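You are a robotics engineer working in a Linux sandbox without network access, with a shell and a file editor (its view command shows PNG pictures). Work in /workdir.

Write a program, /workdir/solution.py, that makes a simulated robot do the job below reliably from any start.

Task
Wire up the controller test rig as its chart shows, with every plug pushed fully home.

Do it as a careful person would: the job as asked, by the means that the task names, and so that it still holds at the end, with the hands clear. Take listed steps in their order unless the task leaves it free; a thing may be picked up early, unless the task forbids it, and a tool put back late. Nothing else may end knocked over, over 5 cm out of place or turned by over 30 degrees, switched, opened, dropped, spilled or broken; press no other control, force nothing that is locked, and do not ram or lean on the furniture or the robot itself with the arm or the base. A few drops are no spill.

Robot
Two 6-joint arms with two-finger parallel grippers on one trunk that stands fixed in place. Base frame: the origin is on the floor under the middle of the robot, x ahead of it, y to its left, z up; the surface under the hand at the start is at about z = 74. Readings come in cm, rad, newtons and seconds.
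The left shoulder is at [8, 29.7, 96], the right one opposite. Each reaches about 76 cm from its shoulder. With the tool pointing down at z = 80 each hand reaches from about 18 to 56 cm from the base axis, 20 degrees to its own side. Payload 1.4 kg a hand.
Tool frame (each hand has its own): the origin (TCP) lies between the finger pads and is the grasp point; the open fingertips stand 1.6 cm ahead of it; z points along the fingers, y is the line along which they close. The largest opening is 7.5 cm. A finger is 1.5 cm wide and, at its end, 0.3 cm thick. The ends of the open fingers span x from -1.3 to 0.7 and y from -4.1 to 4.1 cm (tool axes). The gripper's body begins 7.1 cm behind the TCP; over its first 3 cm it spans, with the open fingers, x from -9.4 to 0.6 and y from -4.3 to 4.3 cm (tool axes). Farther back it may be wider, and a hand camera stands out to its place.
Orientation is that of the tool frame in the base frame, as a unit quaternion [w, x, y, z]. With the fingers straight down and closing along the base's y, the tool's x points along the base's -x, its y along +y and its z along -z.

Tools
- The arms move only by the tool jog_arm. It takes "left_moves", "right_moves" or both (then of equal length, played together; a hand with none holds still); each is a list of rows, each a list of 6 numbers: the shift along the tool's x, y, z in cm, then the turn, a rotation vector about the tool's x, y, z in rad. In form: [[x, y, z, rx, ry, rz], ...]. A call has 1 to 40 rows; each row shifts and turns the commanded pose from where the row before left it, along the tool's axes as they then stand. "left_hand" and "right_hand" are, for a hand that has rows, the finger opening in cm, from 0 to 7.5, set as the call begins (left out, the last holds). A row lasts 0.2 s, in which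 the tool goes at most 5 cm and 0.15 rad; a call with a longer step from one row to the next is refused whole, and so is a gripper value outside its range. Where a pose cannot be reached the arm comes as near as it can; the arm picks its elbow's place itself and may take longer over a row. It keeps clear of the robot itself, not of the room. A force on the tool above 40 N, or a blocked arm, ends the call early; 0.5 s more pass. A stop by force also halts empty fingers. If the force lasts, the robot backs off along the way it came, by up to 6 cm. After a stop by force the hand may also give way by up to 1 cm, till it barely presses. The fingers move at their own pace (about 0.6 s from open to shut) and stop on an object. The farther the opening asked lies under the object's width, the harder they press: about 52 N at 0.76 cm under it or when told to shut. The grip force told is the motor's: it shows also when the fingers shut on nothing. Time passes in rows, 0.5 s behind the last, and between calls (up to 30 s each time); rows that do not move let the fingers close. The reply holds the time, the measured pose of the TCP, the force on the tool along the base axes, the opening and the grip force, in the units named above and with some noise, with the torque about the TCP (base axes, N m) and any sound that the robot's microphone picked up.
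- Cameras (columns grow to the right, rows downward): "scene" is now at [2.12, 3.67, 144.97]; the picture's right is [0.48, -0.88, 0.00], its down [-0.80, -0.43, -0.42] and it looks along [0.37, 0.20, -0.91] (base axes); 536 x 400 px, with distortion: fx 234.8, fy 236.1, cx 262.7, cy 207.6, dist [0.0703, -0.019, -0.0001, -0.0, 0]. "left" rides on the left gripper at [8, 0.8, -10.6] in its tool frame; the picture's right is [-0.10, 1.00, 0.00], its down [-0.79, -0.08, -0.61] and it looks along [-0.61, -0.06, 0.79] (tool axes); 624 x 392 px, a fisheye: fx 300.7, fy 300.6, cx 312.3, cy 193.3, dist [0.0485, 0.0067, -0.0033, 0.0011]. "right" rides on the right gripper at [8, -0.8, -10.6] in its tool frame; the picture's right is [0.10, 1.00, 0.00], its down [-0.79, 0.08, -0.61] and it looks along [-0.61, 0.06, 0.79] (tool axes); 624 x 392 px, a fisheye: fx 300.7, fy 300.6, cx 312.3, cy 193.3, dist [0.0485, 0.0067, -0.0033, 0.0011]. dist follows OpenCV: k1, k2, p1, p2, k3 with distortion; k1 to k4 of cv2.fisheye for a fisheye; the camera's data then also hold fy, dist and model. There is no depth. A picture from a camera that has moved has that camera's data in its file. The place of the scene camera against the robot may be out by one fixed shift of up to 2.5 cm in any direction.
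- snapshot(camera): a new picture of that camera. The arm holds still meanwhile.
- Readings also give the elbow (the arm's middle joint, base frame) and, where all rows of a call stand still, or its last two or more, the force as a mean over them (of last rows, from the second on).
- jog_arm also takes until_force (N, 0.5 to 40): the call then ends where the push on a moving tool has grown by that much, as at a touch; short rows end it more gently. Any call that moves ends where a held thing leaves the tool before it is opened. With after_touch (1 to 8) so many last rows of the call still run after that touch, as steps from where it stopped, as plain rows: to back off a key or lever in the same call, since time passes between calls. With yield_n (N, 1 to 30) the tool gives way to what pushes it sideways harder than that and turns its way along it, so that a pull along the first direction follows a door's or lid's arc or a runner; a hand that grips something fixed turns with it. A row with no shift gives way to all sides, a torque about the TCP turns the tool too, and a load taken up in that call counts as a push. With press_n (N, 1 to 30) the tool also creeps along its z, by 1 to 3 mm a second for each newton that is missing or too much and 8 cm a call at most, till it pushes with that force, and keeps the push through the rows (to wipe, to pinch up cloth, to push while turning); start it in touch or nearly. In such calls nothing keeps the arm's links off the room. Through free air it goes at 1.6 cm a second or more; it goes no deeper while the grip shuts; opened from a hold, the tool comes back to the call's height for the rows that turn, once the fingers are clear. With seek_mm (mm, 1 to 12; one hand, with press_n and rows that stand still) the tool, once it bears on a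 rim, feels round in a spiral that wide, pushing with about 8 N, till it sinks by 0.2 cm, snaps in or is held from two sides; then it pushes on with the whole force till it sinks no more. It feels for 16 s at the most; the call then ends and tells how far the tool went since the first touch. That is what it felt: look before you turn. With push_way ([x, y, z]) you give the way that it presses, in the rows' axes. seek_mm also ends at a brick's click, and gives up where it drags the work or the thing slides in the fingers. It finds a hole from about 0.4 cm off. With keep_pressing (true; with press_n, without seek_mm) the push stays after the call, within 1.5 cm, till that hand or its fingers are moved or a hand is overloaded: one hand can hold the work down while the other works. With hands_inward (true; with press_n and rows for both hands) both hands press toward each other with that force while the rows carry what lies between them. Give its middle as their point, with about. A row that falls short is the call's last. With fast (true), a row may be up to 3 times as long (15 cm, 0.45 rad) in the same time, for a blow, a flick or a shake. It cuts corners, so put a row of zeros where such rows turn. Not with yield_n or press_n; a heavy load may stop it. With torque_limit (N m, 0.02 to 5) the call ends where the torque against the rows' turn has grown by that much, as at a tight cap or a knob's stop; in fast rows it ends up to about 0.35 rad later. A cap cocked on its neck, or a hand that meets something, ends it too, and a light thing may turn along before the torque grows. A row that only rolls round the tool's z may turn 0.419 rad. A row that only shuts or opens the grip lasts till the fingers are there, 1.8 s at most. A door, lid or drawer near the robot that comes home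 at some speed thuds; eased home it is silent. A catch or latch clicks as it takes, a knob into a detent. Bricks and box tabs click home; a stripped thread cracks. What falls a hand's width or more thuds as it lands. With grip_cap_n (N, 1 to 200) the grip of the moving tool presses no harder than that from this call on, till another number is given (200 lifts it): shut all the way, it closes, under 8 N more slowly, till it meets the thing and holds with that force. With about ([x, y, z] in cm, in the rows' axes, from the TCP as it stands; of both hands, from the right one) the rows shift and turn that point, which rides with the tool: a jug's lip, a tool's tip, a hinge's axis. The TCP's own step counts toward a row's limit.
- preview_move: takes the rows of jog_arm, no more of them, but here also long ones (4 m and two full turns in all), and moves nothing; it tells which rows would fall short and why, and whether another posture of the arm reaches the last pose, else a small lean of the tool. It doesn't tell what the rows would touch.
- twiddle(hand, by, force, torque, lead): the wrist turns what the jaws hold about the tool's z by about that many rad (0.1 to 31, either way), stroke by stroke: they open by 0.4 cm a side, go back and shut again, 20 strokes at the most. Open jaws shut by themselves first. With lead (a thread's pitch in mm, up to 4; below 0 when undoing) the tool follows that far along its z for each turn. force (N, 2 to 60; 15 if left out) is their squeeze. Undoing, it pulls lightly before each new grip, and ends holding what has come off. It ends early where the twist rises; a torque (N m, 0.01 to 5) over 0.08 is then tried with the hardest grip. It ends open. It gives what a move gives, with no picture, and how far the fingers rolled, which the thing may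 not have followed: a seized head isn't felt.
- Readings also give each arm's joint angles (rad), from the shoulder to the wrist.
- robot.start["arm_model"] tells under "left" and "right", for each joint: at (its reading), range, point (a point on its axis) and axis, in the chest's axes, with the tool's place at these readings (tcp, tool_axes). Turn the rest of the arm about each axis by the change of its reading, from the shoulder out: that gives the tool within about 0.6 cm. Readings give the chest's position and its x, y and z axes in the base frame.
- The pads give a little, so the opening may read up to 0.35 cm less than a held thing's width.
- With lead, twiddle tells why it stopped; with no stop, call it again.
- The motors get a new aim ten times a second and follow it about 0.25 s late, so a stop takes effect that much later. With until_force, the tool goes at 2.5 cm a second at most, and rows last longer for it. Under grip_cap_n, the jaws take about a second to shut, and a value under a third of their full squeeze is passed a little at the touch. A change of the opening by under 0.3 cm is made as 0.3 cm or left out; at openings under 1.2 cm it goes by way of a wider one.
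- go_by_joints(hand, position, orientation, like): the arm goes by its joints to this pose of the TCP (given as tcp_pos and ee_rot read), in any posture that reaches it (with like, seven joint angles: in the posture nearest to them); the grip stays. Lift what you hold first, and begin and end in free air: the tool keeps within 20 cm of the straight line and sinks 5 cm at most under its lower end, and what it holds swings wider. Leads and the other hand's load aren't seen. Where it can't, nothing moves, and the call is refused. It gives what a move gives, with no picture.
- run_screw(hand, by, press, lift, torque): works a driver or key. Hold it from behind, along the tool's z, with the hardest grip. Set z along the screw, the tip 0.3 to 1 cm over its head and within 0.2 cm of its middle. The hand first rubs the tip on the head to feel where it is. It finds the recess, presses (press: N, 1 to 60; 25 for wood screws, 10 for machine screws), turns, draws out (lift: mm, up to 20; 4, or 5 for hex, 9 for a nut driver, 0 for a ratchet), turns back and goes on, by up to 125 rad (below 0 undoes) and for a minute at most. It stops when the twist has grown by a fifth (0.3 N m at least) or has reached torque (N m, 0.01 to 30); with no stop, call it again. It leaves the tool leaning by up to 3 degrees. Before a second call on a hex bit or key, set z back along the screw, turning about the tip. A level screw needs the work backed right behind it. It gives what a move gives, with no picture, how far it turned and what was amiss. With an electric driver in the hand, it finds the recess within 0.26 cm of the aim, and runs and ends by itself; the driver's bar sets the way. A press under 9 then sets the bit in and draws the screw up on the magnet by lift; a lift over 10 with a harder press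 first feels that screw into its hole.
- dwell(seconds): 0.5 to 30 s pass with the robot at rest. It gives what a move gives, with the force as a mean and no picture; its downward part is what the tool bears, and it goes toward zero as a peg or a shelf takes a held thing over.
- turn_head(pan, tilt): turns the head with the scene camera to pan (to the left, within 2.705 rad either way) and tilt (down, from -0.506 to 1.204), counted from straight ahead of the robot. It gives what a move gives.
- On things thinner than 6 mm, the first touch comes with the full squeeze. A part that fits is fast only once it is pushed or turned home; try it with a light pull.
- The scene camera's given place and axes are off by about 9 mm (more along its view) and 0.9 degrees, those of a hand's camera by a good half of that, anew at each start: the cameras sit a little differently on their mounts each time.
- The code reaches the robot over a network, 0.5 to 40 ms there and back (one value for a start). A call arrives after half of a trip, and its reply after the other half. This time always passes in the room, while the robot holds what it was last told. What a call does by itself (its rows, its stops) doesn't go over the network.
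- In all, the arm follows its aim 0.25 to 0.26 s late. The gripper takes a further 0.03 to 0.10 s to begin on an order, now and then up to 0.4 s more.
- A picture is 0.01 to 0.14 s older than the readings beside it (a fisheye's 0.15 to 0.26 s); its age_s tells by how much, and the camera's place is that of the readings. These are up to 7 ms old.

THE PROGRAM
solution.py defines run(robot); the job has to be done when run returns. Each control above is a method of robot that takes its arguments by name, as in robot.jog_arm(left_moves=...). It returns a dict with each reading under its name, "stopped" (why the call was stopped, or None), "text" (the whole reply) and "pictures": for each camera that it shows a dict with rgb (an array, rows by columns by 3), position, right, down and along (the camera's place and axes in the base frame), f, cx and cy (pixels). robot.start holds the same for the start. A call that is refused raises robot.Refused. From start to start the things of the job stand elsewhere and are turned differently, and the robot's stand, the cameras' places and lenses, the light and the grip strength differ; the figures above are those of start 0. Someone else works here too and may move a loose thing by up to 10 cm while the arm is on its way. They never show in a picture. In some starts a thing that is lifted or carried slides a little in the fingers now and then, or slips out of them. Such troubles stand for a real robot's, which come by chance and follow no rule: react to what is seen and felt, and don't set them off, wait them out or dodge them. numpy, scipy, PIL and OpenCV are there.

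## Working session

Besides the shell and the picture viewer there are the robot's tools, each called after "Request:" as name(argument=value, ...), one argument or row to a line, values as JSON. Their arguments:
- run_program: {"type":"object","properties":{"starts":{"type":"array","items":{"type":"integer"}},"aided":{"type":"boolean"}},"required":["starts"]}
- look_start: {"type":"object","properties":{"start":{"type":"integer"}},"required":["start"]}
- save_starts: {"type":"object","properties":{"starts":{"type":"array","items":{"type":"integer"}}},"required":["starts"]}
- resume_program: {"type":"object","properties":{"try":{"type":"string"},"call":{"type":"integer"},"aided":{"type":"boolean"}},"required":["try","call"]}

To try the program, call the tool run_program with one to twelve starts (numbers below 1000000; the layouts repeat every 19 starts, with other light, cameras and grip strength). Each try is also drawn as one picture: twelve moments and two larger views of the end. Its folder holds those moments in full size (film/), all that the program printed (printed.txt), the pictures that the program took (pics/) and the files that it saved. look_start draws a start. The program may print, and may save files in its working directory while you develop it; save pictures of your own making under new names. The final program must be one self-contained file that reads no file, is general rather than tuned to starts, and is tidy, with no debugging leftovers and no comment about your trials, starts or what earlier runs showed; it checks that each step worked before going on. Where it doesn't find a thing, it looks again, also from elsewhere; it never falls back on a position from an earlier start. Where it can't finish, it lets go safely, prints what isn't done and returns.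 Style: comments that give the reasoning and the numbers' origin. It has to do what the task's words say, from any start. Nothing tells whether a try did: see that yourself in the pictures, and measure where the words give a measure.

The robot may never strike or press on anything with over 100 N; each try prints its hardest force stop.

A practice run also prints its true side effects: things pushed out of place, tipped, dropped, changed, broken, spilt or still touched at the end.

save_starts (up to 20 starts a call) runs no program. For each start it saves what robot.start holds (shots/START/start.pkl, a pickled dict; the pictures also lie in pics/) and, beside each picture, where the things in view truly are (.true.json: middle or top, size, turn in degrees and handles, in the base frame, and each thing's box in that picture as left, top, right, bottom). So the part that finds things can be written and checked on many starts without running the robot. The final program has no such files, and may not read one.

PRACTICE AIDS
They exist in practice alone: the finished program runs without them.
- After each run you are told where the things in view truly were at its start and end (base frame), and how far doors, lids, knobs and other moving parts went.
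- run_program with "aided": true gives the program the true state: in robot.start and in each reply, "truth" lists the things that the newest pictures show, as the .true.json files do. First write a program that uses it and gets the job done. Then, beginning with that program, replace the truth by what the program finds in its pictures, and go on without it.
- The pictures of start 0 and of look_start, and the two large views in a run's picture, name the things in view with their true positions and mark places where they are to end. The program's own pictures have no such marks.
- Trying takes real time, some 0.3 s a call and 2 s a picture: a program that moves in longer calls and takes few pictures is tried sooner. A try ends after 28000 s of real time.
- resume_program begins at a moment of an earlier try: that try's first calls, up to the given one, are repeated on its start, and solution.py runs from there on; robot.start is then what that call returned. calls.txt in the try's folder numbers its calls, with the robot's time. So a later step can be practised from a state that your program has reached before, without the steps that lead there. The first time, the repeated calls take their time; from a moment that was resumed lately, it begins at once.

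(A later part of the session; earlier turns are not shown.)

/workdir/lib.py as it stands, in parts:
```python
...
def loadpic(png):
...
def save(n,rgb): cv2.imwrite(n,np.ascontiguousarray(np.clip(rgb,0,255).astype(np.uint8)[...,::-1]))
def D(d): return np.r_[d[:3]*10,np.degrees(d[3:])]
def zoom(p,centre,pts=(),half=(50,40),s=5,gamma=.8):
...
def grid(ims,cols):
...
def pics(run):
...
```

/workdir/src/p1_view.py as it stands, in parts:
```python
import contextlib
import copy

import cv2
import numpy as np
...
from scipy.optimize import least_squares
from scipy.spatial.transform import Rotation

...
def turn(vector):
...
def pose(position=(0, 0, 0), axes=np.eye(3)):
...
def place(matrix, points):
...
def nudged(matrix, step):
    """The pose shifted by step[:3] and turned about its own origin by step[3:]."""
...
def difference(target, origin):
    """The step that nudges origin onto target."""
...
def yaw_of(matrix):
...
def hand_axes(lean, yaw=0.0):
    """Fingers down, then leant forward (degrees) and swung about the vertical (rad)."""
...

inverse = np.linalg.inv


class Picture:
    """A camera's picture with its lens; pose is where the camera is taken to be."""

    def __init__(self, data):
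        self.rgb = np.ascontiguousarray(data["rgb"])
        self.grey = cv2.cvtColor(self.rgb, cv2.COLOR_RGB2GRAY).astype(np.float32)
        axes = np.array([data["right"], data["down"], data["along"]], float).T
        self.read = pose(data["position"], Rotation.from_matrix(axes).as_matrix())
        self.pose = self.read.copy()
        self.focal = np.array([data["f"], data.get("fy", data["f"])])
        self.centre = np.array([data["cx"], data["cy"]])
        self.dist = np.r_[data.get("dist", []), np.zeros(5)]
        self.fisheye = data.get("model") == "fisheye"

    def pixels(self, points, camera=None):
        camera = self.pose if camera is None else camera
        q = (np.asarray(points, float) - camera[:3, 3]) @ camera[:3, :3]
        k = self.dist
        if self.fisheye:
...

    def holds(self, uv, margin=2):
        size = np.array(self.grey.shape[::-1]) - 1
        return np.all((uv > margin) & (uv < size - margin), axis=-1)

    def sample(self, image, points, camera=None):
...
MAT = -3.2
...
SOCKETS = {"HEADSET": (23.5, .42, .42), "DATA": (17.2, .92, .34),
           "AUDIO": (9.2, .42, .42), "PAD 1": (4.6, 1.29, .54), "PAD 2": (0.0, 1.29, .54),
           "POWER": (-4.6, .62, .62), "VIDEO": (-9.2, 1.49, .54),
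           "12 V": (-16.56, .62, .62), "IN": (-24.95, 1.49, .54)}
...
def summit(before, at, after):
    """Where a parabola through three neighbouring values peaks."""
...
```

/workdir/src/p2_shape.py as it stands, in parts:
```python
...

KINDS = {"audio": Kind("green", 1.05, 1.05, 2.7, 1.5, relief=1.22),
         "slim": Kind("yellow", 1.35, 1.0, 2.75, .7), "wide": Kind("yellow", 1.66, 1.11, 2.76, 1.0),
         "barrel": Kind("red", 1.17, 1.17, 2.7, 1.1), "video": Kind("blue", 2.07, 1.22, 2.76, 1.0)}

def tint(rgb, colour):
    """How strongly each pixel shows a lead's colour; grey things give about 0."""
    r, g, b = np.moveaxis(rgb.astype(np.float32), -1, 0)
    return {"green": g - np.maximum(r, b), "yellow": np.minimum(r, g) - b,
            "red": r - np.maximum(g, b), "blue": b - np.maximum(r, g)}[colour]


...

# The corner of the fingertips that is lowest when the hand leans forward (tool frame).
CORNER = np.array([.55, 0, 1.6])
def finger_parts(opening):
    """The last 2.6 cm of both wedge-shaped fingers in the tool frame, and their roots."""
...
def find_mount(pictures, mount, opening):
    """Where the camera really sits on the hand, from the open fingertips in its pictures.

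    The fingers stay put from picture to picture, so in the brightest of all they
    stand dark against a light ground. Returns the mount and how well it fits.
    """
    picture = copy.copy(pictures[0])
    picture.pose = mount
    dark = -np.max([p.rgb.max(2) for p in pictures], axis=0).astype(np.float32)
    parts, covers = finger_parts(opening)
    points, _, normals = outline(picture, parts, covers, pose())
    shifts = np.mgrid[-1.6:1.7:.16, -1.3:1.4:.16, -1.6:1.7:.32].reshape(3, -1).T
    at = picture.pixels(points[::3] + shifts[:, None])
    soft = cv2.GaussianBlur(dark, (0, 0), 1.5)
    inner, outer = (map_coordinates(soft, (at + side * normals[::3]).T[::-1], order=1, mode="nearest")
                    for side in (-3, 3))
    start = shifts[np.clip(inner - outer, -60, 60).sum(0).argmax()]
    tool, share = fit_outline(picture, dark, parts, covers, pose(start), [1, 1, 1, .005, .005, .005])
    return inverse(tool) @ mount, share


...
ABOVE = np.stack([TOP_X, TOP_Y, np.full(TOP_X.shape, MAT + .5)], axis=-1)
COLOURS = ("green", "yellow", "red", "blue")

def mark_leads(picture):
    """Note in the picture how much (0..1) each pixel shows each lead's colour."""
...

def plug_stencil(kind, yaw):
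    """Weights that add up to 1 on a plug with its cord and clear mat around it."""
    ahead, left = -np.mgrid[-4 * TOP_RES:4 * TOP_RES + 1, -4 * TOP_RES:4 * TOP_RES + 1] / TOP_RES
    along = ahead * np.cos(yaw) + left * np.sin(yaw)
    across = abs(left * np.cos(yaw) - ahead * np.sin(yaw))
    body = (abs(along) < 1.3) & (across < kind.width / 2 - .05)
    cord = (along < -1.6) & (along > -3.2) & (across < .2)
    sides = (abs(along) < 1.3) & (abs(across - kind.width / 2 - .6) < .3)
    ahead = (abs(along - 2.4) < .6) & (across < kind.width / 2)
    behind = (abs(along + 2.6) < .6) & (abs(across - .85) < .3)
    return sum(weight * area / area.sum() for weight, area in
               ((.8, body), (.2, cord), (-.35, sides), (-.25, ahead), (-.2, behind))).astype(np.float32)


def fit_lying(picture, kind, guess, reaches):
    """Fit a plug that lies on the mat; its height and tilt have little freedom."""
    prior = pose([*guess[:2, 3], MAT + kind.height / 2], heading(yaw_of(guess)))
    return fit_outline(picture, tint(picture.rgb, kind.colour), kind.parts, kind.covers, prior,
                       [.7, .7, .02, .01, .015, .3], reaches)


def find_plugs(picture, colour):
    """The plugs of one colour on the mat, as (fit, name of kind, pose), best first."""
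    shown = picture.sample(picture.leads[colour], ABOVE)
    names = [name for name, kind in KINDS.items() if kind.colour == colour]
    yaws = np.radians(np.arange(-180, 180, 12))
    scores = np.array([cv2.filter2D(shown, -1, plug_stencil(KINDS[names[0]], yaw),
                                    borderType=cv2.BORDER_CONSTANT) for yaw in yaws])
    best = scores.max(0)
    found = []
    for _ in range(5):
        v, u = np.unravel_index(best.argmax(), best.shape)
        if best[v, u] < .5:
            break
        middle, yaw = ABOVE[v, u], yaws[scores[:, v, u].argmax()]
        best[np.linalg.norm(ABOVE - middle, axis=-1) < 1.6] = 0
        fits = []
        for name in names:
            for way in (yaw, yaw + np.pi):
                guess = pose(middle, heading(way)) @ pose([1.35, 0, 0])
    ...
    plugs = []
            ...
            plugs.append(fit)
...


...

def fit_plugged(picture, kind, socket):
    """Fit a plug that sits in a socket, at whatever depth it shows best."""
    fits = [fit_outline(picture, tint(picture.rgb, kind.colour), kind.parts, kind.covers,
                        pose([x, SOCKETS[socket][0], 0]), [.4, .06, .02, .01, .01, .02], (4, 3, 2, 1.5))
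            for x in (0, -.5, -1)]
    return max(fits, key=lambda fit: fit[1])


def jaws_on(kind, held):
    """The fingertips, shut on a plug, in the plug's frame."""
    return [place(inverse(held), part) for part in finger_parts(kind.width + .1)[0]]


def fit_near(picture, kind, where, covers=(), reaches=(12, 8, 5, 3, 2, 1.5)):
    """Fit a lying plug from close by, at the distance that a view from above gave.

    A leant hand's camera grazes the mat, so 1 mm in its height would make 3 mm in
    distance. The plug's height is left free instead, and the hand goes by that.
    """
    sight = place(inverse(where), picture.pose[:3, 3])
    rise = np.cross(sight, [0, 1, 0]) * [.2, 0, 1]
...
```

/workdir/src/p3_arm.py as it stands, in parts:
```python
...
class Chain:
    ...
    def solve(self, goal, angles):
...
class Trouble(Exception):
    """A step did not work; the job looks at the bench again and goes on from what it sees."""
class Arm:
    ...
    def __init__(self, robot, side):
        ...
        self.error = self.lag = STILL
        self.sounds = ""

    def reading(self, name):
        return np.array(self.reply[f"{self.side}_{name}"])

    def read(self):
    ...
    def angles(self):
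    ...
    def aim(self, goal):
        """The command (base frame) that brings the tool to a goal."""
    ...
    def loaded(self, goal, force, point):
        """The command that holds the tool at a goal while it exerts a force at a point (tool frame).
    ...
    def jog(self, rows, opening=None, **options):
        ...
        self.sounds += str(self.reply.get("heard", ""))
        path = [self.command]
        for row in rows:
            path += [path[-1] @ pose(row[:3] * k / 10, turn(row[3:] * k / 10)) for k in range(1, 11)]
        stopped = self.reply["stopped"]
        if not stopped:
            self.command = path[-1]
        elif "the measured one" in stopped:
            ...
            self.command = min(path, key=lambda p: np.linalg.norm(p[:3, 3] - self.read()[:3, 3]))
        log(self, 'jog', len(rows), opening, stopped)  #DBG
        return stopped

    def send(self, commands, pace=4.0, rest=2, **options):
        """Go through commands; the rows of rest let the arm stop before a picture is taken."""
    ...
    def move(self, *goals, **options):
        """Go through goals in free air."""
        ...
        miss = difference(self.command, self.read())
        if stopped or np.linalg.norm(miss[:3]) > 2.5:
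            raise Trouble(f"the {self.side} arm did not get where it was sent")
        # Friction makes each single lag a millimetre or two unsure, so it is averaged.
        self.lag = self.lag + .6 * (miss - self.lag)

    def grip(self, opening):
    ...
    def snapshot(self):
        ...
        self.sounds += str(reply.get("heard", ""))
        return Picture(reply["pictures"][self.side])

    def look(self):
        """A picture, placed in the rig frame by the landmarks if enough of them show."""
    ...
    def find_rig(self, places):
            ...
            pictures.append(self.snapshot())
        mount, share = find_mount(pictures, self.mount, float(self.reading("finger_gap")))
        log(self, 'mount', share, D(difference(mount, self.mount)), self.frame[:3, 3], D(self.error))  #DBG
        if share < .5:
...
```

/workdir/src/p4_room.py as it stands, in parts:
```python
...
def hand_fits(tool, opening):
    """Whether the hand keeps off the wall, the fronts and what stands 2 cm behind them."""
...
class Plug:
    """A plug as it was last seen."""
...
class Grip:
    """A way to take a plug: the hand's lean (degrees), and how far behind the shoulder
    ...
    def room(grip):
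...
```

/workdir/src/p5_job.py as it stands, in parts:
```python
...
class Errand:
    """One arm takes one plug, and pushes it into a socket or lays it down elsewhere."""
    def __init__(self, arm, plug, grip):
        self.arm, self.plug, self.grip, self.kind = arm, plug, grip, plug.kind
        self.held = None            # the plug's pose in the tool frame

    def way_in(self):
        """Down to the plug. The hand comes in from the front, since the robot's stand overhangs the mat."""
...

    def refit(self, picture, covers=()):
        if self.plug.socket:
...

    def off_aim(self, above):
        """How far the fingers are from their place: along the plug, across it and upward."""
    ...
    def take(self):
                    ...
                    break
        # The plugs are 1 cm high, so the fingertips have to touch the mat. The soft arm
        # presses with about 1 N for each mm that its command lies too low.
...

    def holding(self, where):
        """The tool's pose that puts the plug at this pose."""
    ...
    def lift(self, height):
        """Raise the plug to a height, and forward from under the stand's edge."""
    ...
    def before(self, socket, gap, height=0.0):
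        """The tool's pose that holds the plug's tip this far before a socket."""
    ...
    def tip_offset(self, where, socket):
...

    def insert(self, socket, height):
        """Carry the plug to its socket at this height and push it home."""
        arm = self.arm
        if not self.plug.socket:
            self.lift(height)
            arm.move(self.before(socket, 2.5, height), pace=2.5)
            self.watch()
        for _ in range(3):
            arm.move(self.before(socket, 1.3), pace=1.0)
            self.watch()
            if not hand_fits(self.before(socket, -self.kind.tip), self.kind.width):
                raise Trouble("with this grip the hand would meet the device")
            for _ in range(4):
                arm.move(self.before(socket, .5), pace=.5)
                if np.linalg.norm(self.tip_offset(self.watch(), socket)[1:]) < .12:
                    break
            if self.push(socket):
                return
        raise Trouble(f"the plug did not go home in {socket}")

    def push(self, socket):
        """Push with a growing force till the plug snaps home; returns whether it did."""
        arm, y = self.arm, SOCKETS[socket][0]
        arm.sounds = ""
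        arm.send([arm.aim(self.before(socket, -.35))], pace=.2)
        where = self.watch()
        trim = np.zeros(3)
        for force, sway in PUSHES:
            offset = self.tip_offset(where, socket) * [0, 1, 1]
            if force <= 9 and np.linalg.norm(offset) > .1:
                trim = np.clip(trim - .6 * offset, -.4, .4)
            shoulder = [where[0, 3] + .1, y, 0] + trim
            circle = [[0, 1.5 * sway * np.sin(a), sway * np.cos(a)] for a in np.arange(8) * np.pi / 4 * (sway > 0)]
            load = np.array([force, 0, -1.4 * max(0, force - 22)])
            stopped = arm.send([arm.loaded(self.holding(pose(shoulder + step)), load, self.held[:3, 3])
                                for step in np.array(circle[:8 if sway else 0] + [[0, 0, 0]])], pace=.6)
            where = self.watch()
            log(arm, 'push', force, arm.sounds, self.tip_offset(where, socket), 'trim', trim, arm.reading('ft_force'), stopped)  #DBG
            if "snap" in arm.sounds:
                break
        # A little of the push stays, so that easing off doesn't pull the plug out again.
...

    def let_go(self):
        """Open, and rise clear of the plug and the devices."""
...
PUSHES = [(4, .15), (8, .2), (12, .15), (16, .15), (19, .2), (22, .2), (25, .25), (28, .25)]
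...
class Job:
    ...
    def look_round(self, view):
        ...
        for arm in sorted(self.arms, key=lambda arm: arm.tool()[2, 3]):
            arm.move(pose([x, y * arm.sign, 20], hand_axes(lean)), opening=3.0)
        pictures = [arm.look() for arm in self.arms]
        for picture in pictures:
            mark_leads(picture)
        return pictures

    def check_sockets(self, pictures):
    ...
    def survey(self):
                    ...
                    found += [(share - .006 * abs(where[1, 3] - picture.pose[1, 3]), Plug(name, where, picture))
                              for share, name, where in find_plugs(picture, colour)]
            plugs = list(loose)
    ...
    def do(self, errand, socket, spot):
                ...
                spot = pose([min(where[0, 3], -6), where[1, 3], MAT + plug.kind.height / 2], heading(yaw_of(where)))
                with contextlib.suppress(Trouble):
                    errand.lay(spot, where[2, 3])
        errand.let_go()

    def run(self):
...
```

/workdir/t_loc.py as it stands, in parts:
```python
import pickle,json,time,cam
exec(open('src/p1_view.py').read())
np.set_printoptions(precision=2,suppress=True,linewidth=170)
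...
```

View /workdir/v/a.png

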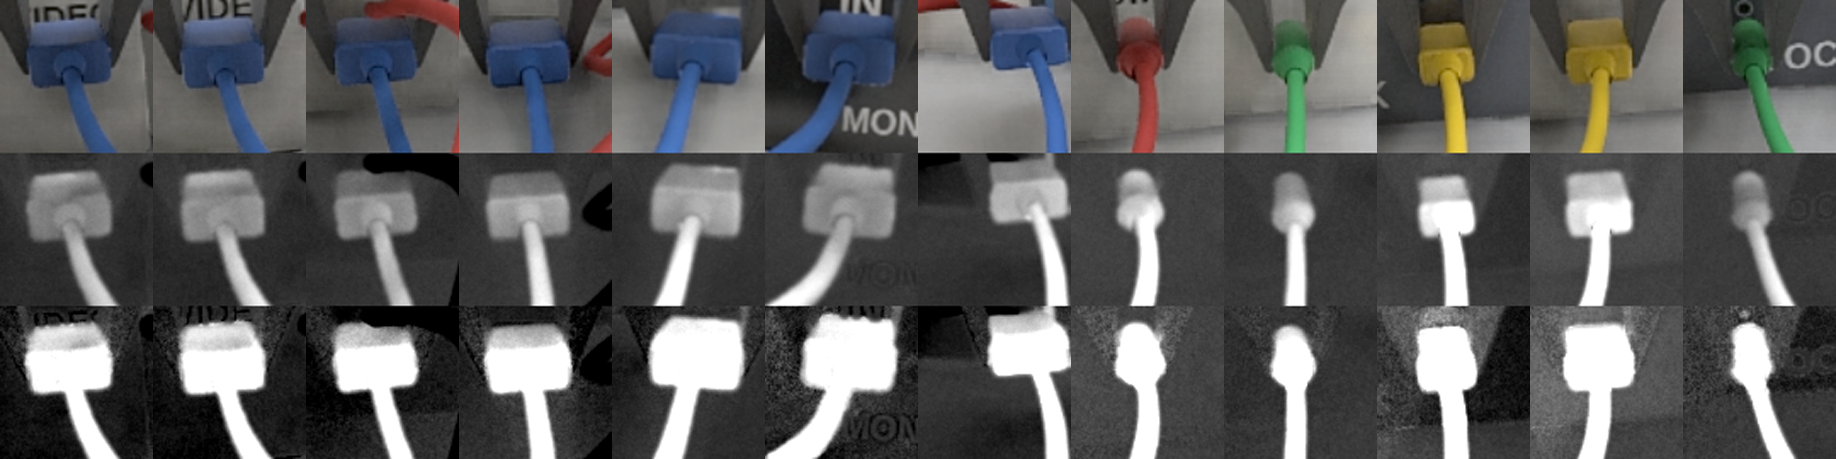

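```bash
cd /workdir && python - <<'EOF'
def sub(s,a,b,n=1):
    assert s.count(a)>=1,a
    return s.replace(a,b)
def between(s,a,b,new):
    i=s.index(a);j=s.index(b,i) if b else len(s)
    return s[:i]+new+s[j:]
s=open('src/p1_view.py').read()
s=sub(s,'from scipy.spatial.transform','from scipy.spatial import ConvexHull\nfrom scipy.spatial.transform')
s=sub(s,'''    """A camera's picture with its lens; pose is where the camera is taken to be."""

    def __init__(self, data):
        self.rgb = np.ascontiguousarray(data["rgb"])
        self.grey = cv2.cvtColor(self.rgb, cv2.COLOR_RGB2GRAY).astype(np.float32)
''','''    """A camera's picture with its lens; pose is where the camera is taken to be.

    mat is the colour in which this camera shows the grey mat: its cast, which is taken out.
    """

    def __init__(self, data, mat=(110, 110, 110)):
        self.level = float(np.mean(mat))
        self.rgb = np.ascontiguousarray(data["rgb"] * (self.level / np.array(mat)), np.float32)
        self.grey = cv2.cvtColor(self.rgb, cv2.COLOR_RGB2GRAY)
''')
s=sub(s,'''    def holds(self, uv''','''    def tint(self, colour):
        """How strongly each pixel shows a lead's colour; grey things give about 0."""
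        r, g, b = np.moveaxis(self.rgb, -1, 0)
        return {"green": g - np.maximum(r, b), "yellow": np.minimum(r, g) - b,
                "red": r - np.maximum(g, b), "blue": b - np.maximum(r, g)}[colour]

    @functools.cached_property
    def leads(self):
        """For each colour, how surely (0..1) a pixel belongs to that lead, in light or shade.

        Against the brightness, greys have a tint under 0.1 and the leads one over 0.3,
        or 0.17 where a plug's top mirrors the room.
        """
        brightness = self.rgb.max(2) + .15 * self.level
        return {colour: np.clip((self.tint(colour) / brightness - .1) / .2, 0, 1) for colour in COLOURS}

    def holds(self, uv''')
s=sub(s,'inverse = np.linalg.inv\n','inverse = np.linalg.inv\nCOLOURS = ("green", "yellow", "red", "blue")\n')
s=sub(s,'import copy\n','import copy\nimport functools\n')
open('src/p1_view.py','w').write(s)

s=open('src/p2_shape.py').read()
s=between(s,'def tint(','# The corner of the fingertips','''    def fit(self, picture, prior, slack, reaches, solids=()):
        """Fit this plug's outline; only edges with none of its colour beyond them count."""
        ground = np.clip(1.25 - 4 * cv2.blur(picture.leads[self.colour], (2, 2)), 0, 1)
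        return fit_outline(picture, picture.tint(self.colour), ground,
                           (self.parts, self.covers, solids), prior, slack, reaches)


@@KINDS@@
def outline(picture, where, parts, covers, solids=()):
    """Points along the silhouette of convex parts: on the thing, in the picture, and their normals.

    Points are left out where a cover lies before or behind them, or a solid before them.
    """
    hulls = []
    for vertices in parts + covers:
        uv = picture.pixels(place(where, vertices))
        order = cv2.convexHull(uv.astype(np.float32), returnPoints=False)[:, 0]
        along = np.roll(uv[order], -1, 0) - uv[order]
        length = np.linalg.norm(along, axis=1) + 1e-9
        hulls.append((vertices[order], uv[order], along[:, ::-1] * [1, -1] / length[:, None], length))
    found = []
    for k, (vertices, uv, normals, length) in enumerate(hulls[:len(parts)]):
        run = np.r_[0, np.cumsum(length)]
        marks = np.arange(.5, run[-1], max(1.0, run[-1] / 120))
        edge = np.searchsorted(run, marks) - 1
        share = ((marks - run[edge]) / length[edge])[:, None]
        points = vertices[edge] * (1 - share) + np.roll(vertices, -1, 0)[edge] * share
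        at = picture.pixels(place(where, points))
        free = picture.holds(at, 4)
        for _, corners, sides, _ in hulls[:k] + hulls[k + 1:]:
            free &= (((at + normals[edge])[:, None] - corners) * sides).sum(2).max(1) > 1.5
        rays = np.linspace(place(where, points), picture.pose[:3, 3], 80)[1:25]
        for solid in solids:
            faces = ConvexHull(solid).equations
            free &= (rays @ faces[:, :3].T + faces[:, 3]).max(2).min(0) > 0
        found.append((points[free], at[free], normals[edge][free]))
    return [np.concatenate(column) for column in zip(*found)]


def find_edges(field, ground, at, normals, reach):
    """How far along each normal the field drops most toward the ground, and by how much."""
    offsets = np.arange(-reach - 3, reach + 3.01, .25)
    uv = at[:, None] + normals[:, None] * offsets[:, None]
    profile, beyond = (map_coordinates(image, [uv[..., 1], uv[..., 0]], order=1, mode="nearest")
                       for image in (field, ground))
    slope = -gaussian_filter1d(profile, 3.2, axis=1, order=1, mode="nearest")
    peaks = (slope[:, 12:-12] > slope[:, 11:-13]) & (slope[:, 12:-12] >= slope[:, 13:-11])
    drops = (profile[:, 3:-21] - profile[:, 21:-3]) * beyond[:, 24:] * peaks
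    row, i = np.arange(len(at)), drops.argmax(1) + 12
    fine = np.clip(summit(slope[row, i - 1], slope[row, i], slope[row, i + 1]), -1, 1)
    return offsets[i] + .25 * fine, drops.max(1)


def fit_outline(picture, field, ground, shape, prior, slack, reaches):
    """Move a shape from prior till its silhouette lies on the edges of the field.

    slack says how far (cm, rad; in the shape's own axes) prior may be out: six
    numbers, or a matrix whose columns are such steps. Returns the pose and the
    share of the silhouette that has an edge within 0.8 px.
    """
    basis = np.diag(slack) if np.ndim(slack) == 1 else slack
    state, share = np.zeros(6), 0.0

    def moved(x):
        step = basis @ x
        return prior @ pose(step[:3], turn(step[3:]))

    for reach in reaches:
        points, at, normals = outline(picture, moved(state), *shape)
        if len(points) < 15:
            return prior, 0.0
        offset, drop = find_edges(field, ground, at, normals, reach)
        good = drop > max(.09 * picture.level, .15 * np.percentile(drop, 80))
        if good.sum() < 10:
            return prior, 0.0

        def misses(x):
            return (((picture.pixels(place(moved(x), points)) - at) * normals).sum(1) - offset)[good]

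        for _ in range(3):
            miss = misses(state)
            slopes = np.stack([(misses(state + 1e-3 * e) - miss) / 1e-3 for e in np.eye(6)], axis=1)
            # Neighbouring edge points share their errors, so each counts as if 1 px unsure.
            weight = 1 / (1 + (miss / (.08 * reach ** 2 + .25)) ** 2)
            normal = slopes.T @ (slopes * weight[:, None]) + np.eye(6)
            state = state - np.linalg.solve(normal, slopes.T @ (weight * miss) + state)
        share = (abs(misses(state)) < .8).sum() / len(points)
    return moved(state), share


''')
i=s.index('KINDS = {');j=s.index('    def fit(self')
kinds=s[i:j];s=s[:i].rstrip('\n')+'\n\n'+s[j:];s=s.replace('@@KINDS@@\n',kinds)
s=sub(s,'''    dark = -np.max([p.rgb.max(2) for p in pictures], axis=0).astype(np.float32)
    parts, covers = finger_parts(opening)
    points, _, normals = outline(picture, parts, covers, pose())''','''    dark = -np.max([p.rgb.max(2) for p in pictures], axis=0)
    fingers = finger_parts(opening)
    points, _, normals = outline(picture, pose(), *fingers)''')
s=sub(s,'fit_outline(picture, dark, parts, covers, pose(start), [1, 1, 1, .005, .005, .005])','''fit_outline(picture, dark, np.ones_like(dark), fingers, pose(start),
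                              [1, 1, 1, .005, .005, .005], (8, 5, 3, 2, 1.5))''')
s=between(s,'COLOURS = (','def plug_stencil','\n\n')
s=between(s,'    return fit_outline(picture, tint(picture.rgb, kind.colour), kind.parts, kind.covers, prior,','def find_plugs','    return kind.fit(picture, prior, [.7, .7, .02, .01, .015, .3], reaches)\n\n\n')
s=between(s,'def fit_plugged',None,'''def fit_plugged(picture, kind, socket):
    """Fit a plug that sits in a socket, at whatever depth it shows best."""
    fits = [kind.fit(picture, pose([x, SOCKETS[socket][0], 0]), [.4, .06, .02, .01, .01, .04], (4, 3, 2, 1.5))
            for x in (0, -.5, -1)]
    return max(fits, key=lambda fit: fit[1])


def fit_near(picture, kind, where, slack, opening, reaches):
    """Fit a plug near or between the fingers, at the distance that a view from above gave.

    One camera can't tell a shift along its line of sight. A leant hand's camera grazes
    the mat, so 1 mm of error in its height would make 3 mm in distance; the plug's
    height is left free instead. slack is for: sideways, upward, roll, pitch, yaw.
    """
    rise = np.cross(place(inverse(where), picture.pose[:3, 3]), [0, 1, 0]) * [.3, 0, 1]
    basis = np.diag([0, *slack])
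    basis[:3, 2] = slack[1] * rise / np.linalg.norm(rise)
    fingers = [place(picture.tool, part) for part in finger_parts(opening)[0]]
    return kind.fit(picture, where, basis, reaches, fingers)
''')
open('src/p2_shape.py','w').write(s)

s=open('src/p3_arm.py').read()
s=sub(s,'''        self.sounds = ""

''','''        self.sounds = ""
        self.mat = (110, 110, 110)

''')
s=sub(s,'Picture(reply["pictures"][self.side])','Picture(reply["pictures"][self.side], self.mat)')
s=sub(s,'''        mount, share = find_mount''','''        above = self.tool() @ self.mount
        seen = picture.holds(picture.pixels(ABOVE, above))
        self.mat = np.median(pictures[-1].sample(pictures[-1].rgb, ABOVE, above)[seen], axis=0) + 1
        mount, share = find_mount''')
s=sub(s,'''        if stopped or np.linalg.norm(miss[:3]) > 2.5:
''','''        if stopped or np.linalg.norm(miss[:3]) > 2.5:
            log(self, 'MISS', D(miss), D(self.lag), self.tool()[:3, 3], self.angles(), self.reply['text'][:400])  #DBG
''')
s=between(s,'        if not stopped:\n            self.command = path','        log(self, \'jog\'','''        # A stop by force or by a blocked arm makes the measured pose the commanded one.
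        self.command = self.read() if stopped else command
''')
s=between(s,'        path = [self.command]','        stopped = self.reply','''        command = functools.reduce(np.matmul, [pose(row[:3], turn(row[3:])) for row in rows], self.command)
''')
s=sub(s,'self.frame[:3, 3], D(self.error))  #DBG','self.frame[:3, 3], D(self.error), self.mat)  #DBG')
open('src/p3_arm.py','w').write(s)

s=open('src/p5_job.py').read()
s=between(s,'    def refit(','    def off_aim','''    def refit(self, picture):
        if self.plug.socket:
            where, share = fit_plugged(picture, self.kind, self.plug.socket)
        else:
            where, share = fit_near(picture, self.kind, self.plug.pose, (.7, .3, .01, .03, .3),
                                    self.arm.reading("finger_gap"), (12, 8, 5, 3, 2, 1.5))
        log(self.arm, 'refit', picture.marks, round(share, 2), D(difference(where, self.plug.pose)))  #DBG
        if share < .4 or abs(where[2, 3] - self.plug.pose[2, 3]) > .6:
            raise Trouble("the plug is no longer where it was seen")
        self.plug.pose = where

''')
s=between(s,'        # The plugs are 1 cm high','    def holding(','''        self.touch_down()
        gap = arm.grip(0)
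        log(arm, 'gap', gap, kind.width)  #DBG
        # The pads give by about 0.1 cm; a cord caught beside the plug would add 0.4.
        if not -.3 < gap - kind.width < .12:
            raise Trouble("the fingers did not shut on the plug alone")
        # The jaws have centred the plug and lined it up; its place along them has stayed.
        picture = arm.look()
        held = inverse(picture.tool) @ self.plug.pose
        middle = place(held, [-self.grip.back, 0, 0]) * [1, 0, 1]
        along, across = held[:3, 0] * [1, 0, 1], np.array([0, np.sign(held[1, 1]), 0])
        along /= np.linalg.norm(along)
        self.held = pose(middle + self.grip.back * along, np.c_[along, across, np.cross(along, across)])
        self.watch(picture)
        log(arm, 'held', place(inverse(self.held), CORNER))  #DBG

    def touch_down(self):
        """The plugs are 1 cm high, so the fingertips have to come within 2 mm of the mat."""
        arm = self.arm
        for _ in range(3):
            drop = np.clip(self.off_aim(0)[2] - .08, 0, 1.3)
            arm.send([nudged(arm.command, [0, 0, -drop, 0, 0, 0])], pace=.3)
            self.refit(arm.look())
            log(arm, 'down', self.off_aim(0), arm.reading('ft_force'))  #DBG
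            # On the way down the joints' friction reads as up to 7 N. More is the mat, which
            # gives 5 N for each mm, and fingers that press on it would jam as they shut.
            pressing = arm.reading("ft_force")[2]
            if pressing > 9:
                arm.send([nudged(arm.command, [0, 0, (pressing - 3) / 50, 0, 0, 0])])
            if pressing > 9 or self.off_aim(0)[2] < .18:
                break

    def watch(self, picture=None):
        """See how the plug sits in the fingers now; returns its pose in the rig frame."""
        kind = self.kind
        if self.arm.reading("finger_gap") < kind.width - .45:
            self.held = None
            raise Trouble("the plug slipped out of the fingers")
        picture = self.picture = picture or self.arm.look()

        def fit(held, reaches):
            # The jaws fix it sideways, but it can slide and pivot between them.
            return fit_near(picture, kind, picture.tool @ held, (.04, .2, .005, .1, .01), kind.width + .1, reaches)

        where, share = fit(self.held, (5, 3, 2, 1.5))
        if share < .6:
            guesses = [nudged(pose(axes=turn([0, pitch, 0])) @ self.held, [shift, 0, 0, 0, 0, 0])
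                       for pitch in (-.25, 0, .25) for shift in (-.5, 0, .5)]
            moved, better = max((fit(guess, (8, 5, 3, 2, 1.5)) for guess in guesses), key=lambda fit: fit[1])
            if better > share + .15:
                where, share = moved, better
        if share < .3:
            raise Trouble("the plug can't be made out in the fingers")
        self.held = inverse(picture.tool) @ where
        log(self.arm, 'watch', picture.marks, round(share, 2), 'sh', where[:3, 3], 'rot', D(difference(where, pose()))[3:], 'c', place(inverse(self.held), CORNER))  #DBG
        return where

    def snagged(self, socket):
        """Whether another lead's cord rides on the plug; the fingers would pinch it against the device."""
        kind = self.kind
        x, y, z = np.meshgrid(np.linspace(-kind.length, kind.tip, 12), np.linspace(-.4, .4, 8) * kind.width,
                              kind.height / 2 + np.array([.15, .4]))
        points = place(self.picture.tool @ self.held, np.stack([x, y, z], -1).reshape(8, -1, 3))
        # The supply's own front is blue.
        others = set(COLOURS) - {kind.colour, "blue" if socket == "12 V" else None}
        log(self.arm, 'snag', max((self.picture.sample(self.picture.leads[colour], points) > .6).mean() for colour in others))  #DBG
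        return any((self.picture.sample(self.picture.leads[colour], points) > .6).mean() > .12 for colour in others)

''')
s=between(s,'    def insert(','    def let_go','''    def insert(self, socket, height):
        """Carry the plug to its socket at this height and push it home."""
        arm = self.arm
        if not self.plug.socket:
            self.lift(height)
            self.check_grip(socket)
            arm.move(self.before(socket, 2.5, height), pace=2.5)
            self.watch()
        # The tip's height is seen least well, so the later tries aim higher and lower.
        for rise in (0, .18, -.18):
            self.check_grip(socket)
            arm.move(self.before(socket, 1.3, rise), pace=1.0)
            self.watch()
            if self.snagged(socket):
                raise Trouble("another cord has caught on the plug")
            for _ in range(4):
                arm.move(self.before(socket, .5, rise), pace=.5)
                if np.linalg.norm(self.tip_offset(self.watch(), socket)[1:] - [0, rise]) < .12:
                    break
            if self.push(socket, rise):
                return
        raise Trouble(f"the plug did not go home in {socket}")

    def check_grip(self, socket):
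        seated = self.before(socket, -self.kind.tip)
        # Leant by over 52 degrees, the hand would put its camera on the mat.
        if not hand_fits(seated, self.kind.width) or -seated[2, 2] < np.cos(np.radians(52)):
            raise Trouble("with this grip the hand would meet the rig")

    def push(self, socket, rise):
        """Push with a growing force till the plug snaps home; returns whether it did."""
        arm, y = self.arm, SOCKETS[socket][0]
        arm.sounds = ""
        arm.send([arm.aim(self.before(socket, -.35, rise))], pace=.2)
        where = self.watch()
        trim = np.array([0, 0, rise])
        for force, sway in PUSHES:
            offset = (self.tip_offset(where, socket) - [0, 0, rise]) * [0, 1, 1]
            if force <= 12 and np.linalg.norm(offset) > .1 and where[0, 3] < .3 - self.kind.tip:
                trim = np.clip(trim - .6 * offset, -.5, .5)
            shoulder = [where[0, 3] + .1, y, 0] + trim
            circle = [[0, 1.5 * sway * np.sin(a), sway * np.cos(a)] for a in np.arange(8) * np.pi / 4]
            # Beyond 22 N the wrist would count as blocked; a push that dips a little eases it.
            load = np.array([force, 0, -1.4 * max(0, force - 22)])
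            stopped = arm.send([arm.loaded(self.holding(pose(shoulder + step)), load, self.held[:3, 3])
                                for step in np.array(circle + [[0, 0, 0]])], pace=.6)
            where = self.watch()
            log(arm, 'push', force, arm.sounds, self.tip_offset(where, socket), 'trim', trim, arm.reading('ft_force'), stopped)  #DBG
            # In its mouth, a plug comes to within 0.6 cm of home at 12 N.
            if "snap" in arm.sounds or stopped or (force >= 12 and where[0, 3] < -.75):
                break
        # A little of the push stays, so that easing off doesn't pull the plug out again.
        rest = self.holding(pose([where[0, 3], y, 0] + trim))
        arm.send([arm.loaded(rest, np.array([1.5, 0, 0]), self.held[:3, 3])], pace=1.5)
        log(arm, 'RESULT', socket, arm.sounds, force, where[:3, 3] - [0, y, 0], arm.reading('ft_force'))  #DBG
        return "snap" in arm.sounds and "pop" not in arm.sounds

    def lay(self, where, height):
        """Carry the plug at this height, and set it down with the hand leant as it took it."""
        arm = self.arm
        tool = pose(axes=hand_axes(self.grip.lean, yaw_of(where) + np.pi * self.grip.reverse))
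        lowest = min(place(tool @ self.held, self.kind.parts[0])[:, 2].min(),
                     place(tool, [CORNER, CORNER * [-1, 1, 1]])[:, 2].min())
        tool[:3, 3] = np.r_[where[:2, 3] - (tool @ self.held)[:2, 3], MAT - lowest]
        arm.move(nudged(tool, [0, 0, max(.6, height - where[2, 3]), 0, 0, 0]), pace=2.5)
        arm.look()
        arm.move(nudged(tool, [0, 0, .8, 0, 0, 0]), pace=1.5)
        drop = arm.look().tool[2, 3] - tool[2, 3] - .15
        arm.send([nudged(arm.command, [0, 0, -drop, 0, 0, 0])], pace=.3)

''')
s=sub(s,'''        self.held = None            # the plug's pose in the tool frame
''','''        self.held = None            # the plug's pose in the tool frame
        self.picture = None         # the last picture of it there
''')
s=sub(s,'''            arm.move(pose([x, y * arm.sign, 20], hand_axes(lean)), opening=3.0)
        pictures = [arm.look() for arm in self.arms]
        for picture in pictures:
            mark_leads(picture)
        return pictures
''','''            with contextlib.suppress(Trouble):
                arm.move(pose([x, y * arm.sign, 20], hand_axes(lean)), opening=3.0)
        return [picture for picture in (arm.look() for arm in self.arms) if picture.marks >= 5]
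''')
s=sub(s,"for share, name, where in find_plugs(picture, colour)]","for share, name, where in find_plugs(picture, colour) if where[0, 3] < -.5]")
open('src/p5_job.py','w').write(s)
EOF
sed -n 1,45p src/p2_shape.py | tail -28
cat > t4.py <<'EOF'
from lib import *
# replay of the in-hand fit on saved pictures
def setup(run,side):
    fs=pics(run);d=os.path.dirname(fs[1]);ids=(1,2,3) if side=='left' else (4,5,6)
    st=int(d.split('start')[1].split('/')[0]);S=pickle.load(open(f'shots/{st}/start.pkl','rb'))
    w,x,y,z=S[side+'_ee_rot'];first=Picture(S['pictures'][side]);given=inverse(pose(S[side+'_tcp_pos'],Rotation.from_quat([x,y,z,w]).as_matrix()))@first.read
    P=[first]+[loadpic(fs[i]) for i in ids];m,sh=find_mount(P,given,7.5);print(side,sh,D(difference(m,given)))
    return fs,m,np.median(P[-1].rgb[40:110,250:380].reshape(-1,3),0)
class A: pass
ims=[]
def log(*a): pass
for run,side,name,back,ids in (('014_start8','left','video',1.6,[209,210,211,215,226,250]),('014_start3','right','video',1.55,[104,106,108,110,113,148]),('014_start3','left','video',1.7,[61,62,63,67,69,75]),('014_start8','left','barrel',1.7,[23,24,27,30,38,50]),('014_start8','left','video',1.8,[153,154,155,156,160,170])):
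    fs,m,mat=setup(run,side);kind=KINDS[name]
    arm=A();arm.reading=lambda n:kind.width
    pl=Plug(name,pose(),None);e=Errand(arm,pl,Grip(40,back));e.held=inverse(e.grip.tool(pl,.05))
    out=[]
    for i in ids:
        d=json.load(open(fs[i][:-4]+'.json'));d['rgb']=cv2.imread(fs[i])[...,::-1];p=Picture(d,mat);p.pose=m;p.tool=pose();p.marks=0
        sh=[]
        import lib;lib.log=lambda a,*r:sh.append(r[2] if r[0]=='watch' else r[1])
        try: w=e.watch(p)
        except Trouble as t: print(t)
        e.snagged('X')
        out.append('%d:%.2f p%.1f c%s sn%.2f'%(i,sh[0],np.degrees(np.arctan2(e.held[2,0],-e.held[0,0]))-40,place(inverse(e.held),CORNER),sh[-1]))
        fingers=[q for q in finger_parts(kind.width+.1)[0]]
        ims.append(zoom(p,p.pixels(place(e.held,[-1.8,0,0])),[(outline(p,e.held,kind.parts,kind.covers,fingers)[1],(255,255,0))],(36,32),4))
    print('\n'.join(out))
save('v/a.png',grid(ims,6))
EOF
python t4.py
```

```text
class Kind:
    """A kind of plug. Its frame: x along it, the origin on the shoulder behind the metal tip."""

    def __init__(self, colour, width, height, length, tip, relief=1.02):
        self.colour, self.width, self.height, self.length, self.tip = colour, width, height, length, tip
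        self.round = width == height
        radius = width / 2 if self.round else .23
        body = np.vstack([section(x, width, height, radius) for x in (0, -length)])
        end = -length - relief
        # Body and strain relief are measured; the cord may bend anywhere in a funnel behind them.
        self.parts = [body, cone(-length, .41, end, .27)]
        self.covers = [cone(end + .1, .35, end - 2, .75)]

    def fit(self, picture, prior, slack, reaches, solids=()):
        """Fit this plug's outline; only edges with none of its colour beyond them count."""
        ground = np.clip(1.25 - 4 * cv2.blur(picture.leads[self.colour], (2, 2)), 0, 1)
        return fit_outline(picture, picture.tint(self.colour), ground,
                           (self.parts, self.covers, solids), prior, slack, reaches)


KINDS = {"audio": Kind("green", 1.05, 1.05, 2.7, 1.5, relief=1.22),
         "slim": Kind("yellow", 1.35, 1.0, 2.75, .7), "wide": Kind("yellow", 1.66, 1.11, 2.76, 1.0),
         "barrel": Kind("red", 1.17, 1.17, 2.7, 1.1), "video": Kind("blue", 2.07, 1.22, 2.76, 1.0)}


def outline(picture, where, parts, covers, solids=()):
    """Points along the silhouette of convex parts: on the thing, in the picture, and their normals.

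left 0.9932432432432432 [ 1.42 -4.23  1.93 -0.02  0.01 -0.1 ]
209:0.73 p3.4 c[-1.56 -0.03 -0.58] sn0.00
210:0.82 p2.6 c[-1.57 -0.02 -0.57] sn0.00
211:0.75 p2.3 c[-1.57 -0.02 -0.56] sn0.00
215:0.88 p1.8 c[-1.58 -0.02 -0.54] sn0.00
226:0.91 p1.5 c[-1.58 -0.01 -0.55] sn0.00
250:0.96 p0.5 c[-1.59 -0.01 -0.55] sn0.00
right 0.912751677852349 [-3.35  3.11 10.46 -0.07  0.02 -0.01]
104:0.94 p2.7 c[-1.52 -0.   -0.56] sn0.00
106:0.97 p2.4 c[-1.52 -0.   -0.54] sn0.00
108:0.61 p3.0 c[-1.52  0.   -0.55] sn0.00
110:0.87 p2.9 c[-1.52  0.01 -0.55] sn0.00
113:0.91 p2.5 c[-1.52 -0.   -0.55] sn0.00
148:0.94 p0.1 c[-1.55  0.   -0.59] sn0.00
left 0.918918918918919 [ 6.44  8.22 -0.58 -0.15  0.01  0.19]
61:0.85 p2.6 c[-1.67 -0.03 -0.63] sn0.18
62:0.75 p2.9 c[-1.67 -0.02 -0.64] sn0.16
63:0.76 p1.7 c[-1.68 -0.03 -0.62] sn0.32
67:0.67 p1.5 c[-1.69 -0.02 -0.62] sn0.51
69:0.68 p1.8 c[-1.68 -0.02 -0.62] sn0.51
75:0.78 p1.5 c[-1.69 -0.02 -0.62] sn0.48
left 0.9932432432432432 [ 1.42 -4.23  1.93 -0.02  0.01 -0.1 ]
23:0.83 p-1.1 c[-1.72 -0.01 -0.58] sn0.00
24:0.88 p-0.5 c[-1.71 -0.01 -0.58] sn0.00
27:0.83 p-0.5 c[-1.71 -0.01 -0.58] sn0.00
30:0.92 p-0.5 c[-1.71 -0.01 -0.58] sn0.00
38:0.86 p-5.1 c[-1.78 -0.02 -0.65] sn0.00
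50:0.72 p-15.9 c[-1.95 -0.02 -0.57] sn0.00
left 0.9932432432432432 [ 1.42 -4.23  1.93 -0.02  0.01 -0.1 ]
153:0.56 p1.8 c[-1.78 -0.01 -0.62] sn0.21
154:0.43 p1.2 c[-1.79 -0.   -0.59] sn0.25
155:0.64 p0.8 c[-1.79 -0.01 -0.59] sn0.20
156:0.36 p0.7 c[-1.79 -0.02 -0.57] sn0.66
160:0.60 p0.9 c[-1.79 -0.01 -0.57] sn0.40
170:0.47 p0.6 c[-1.79 -0.02 -0.58] sn0.35
```

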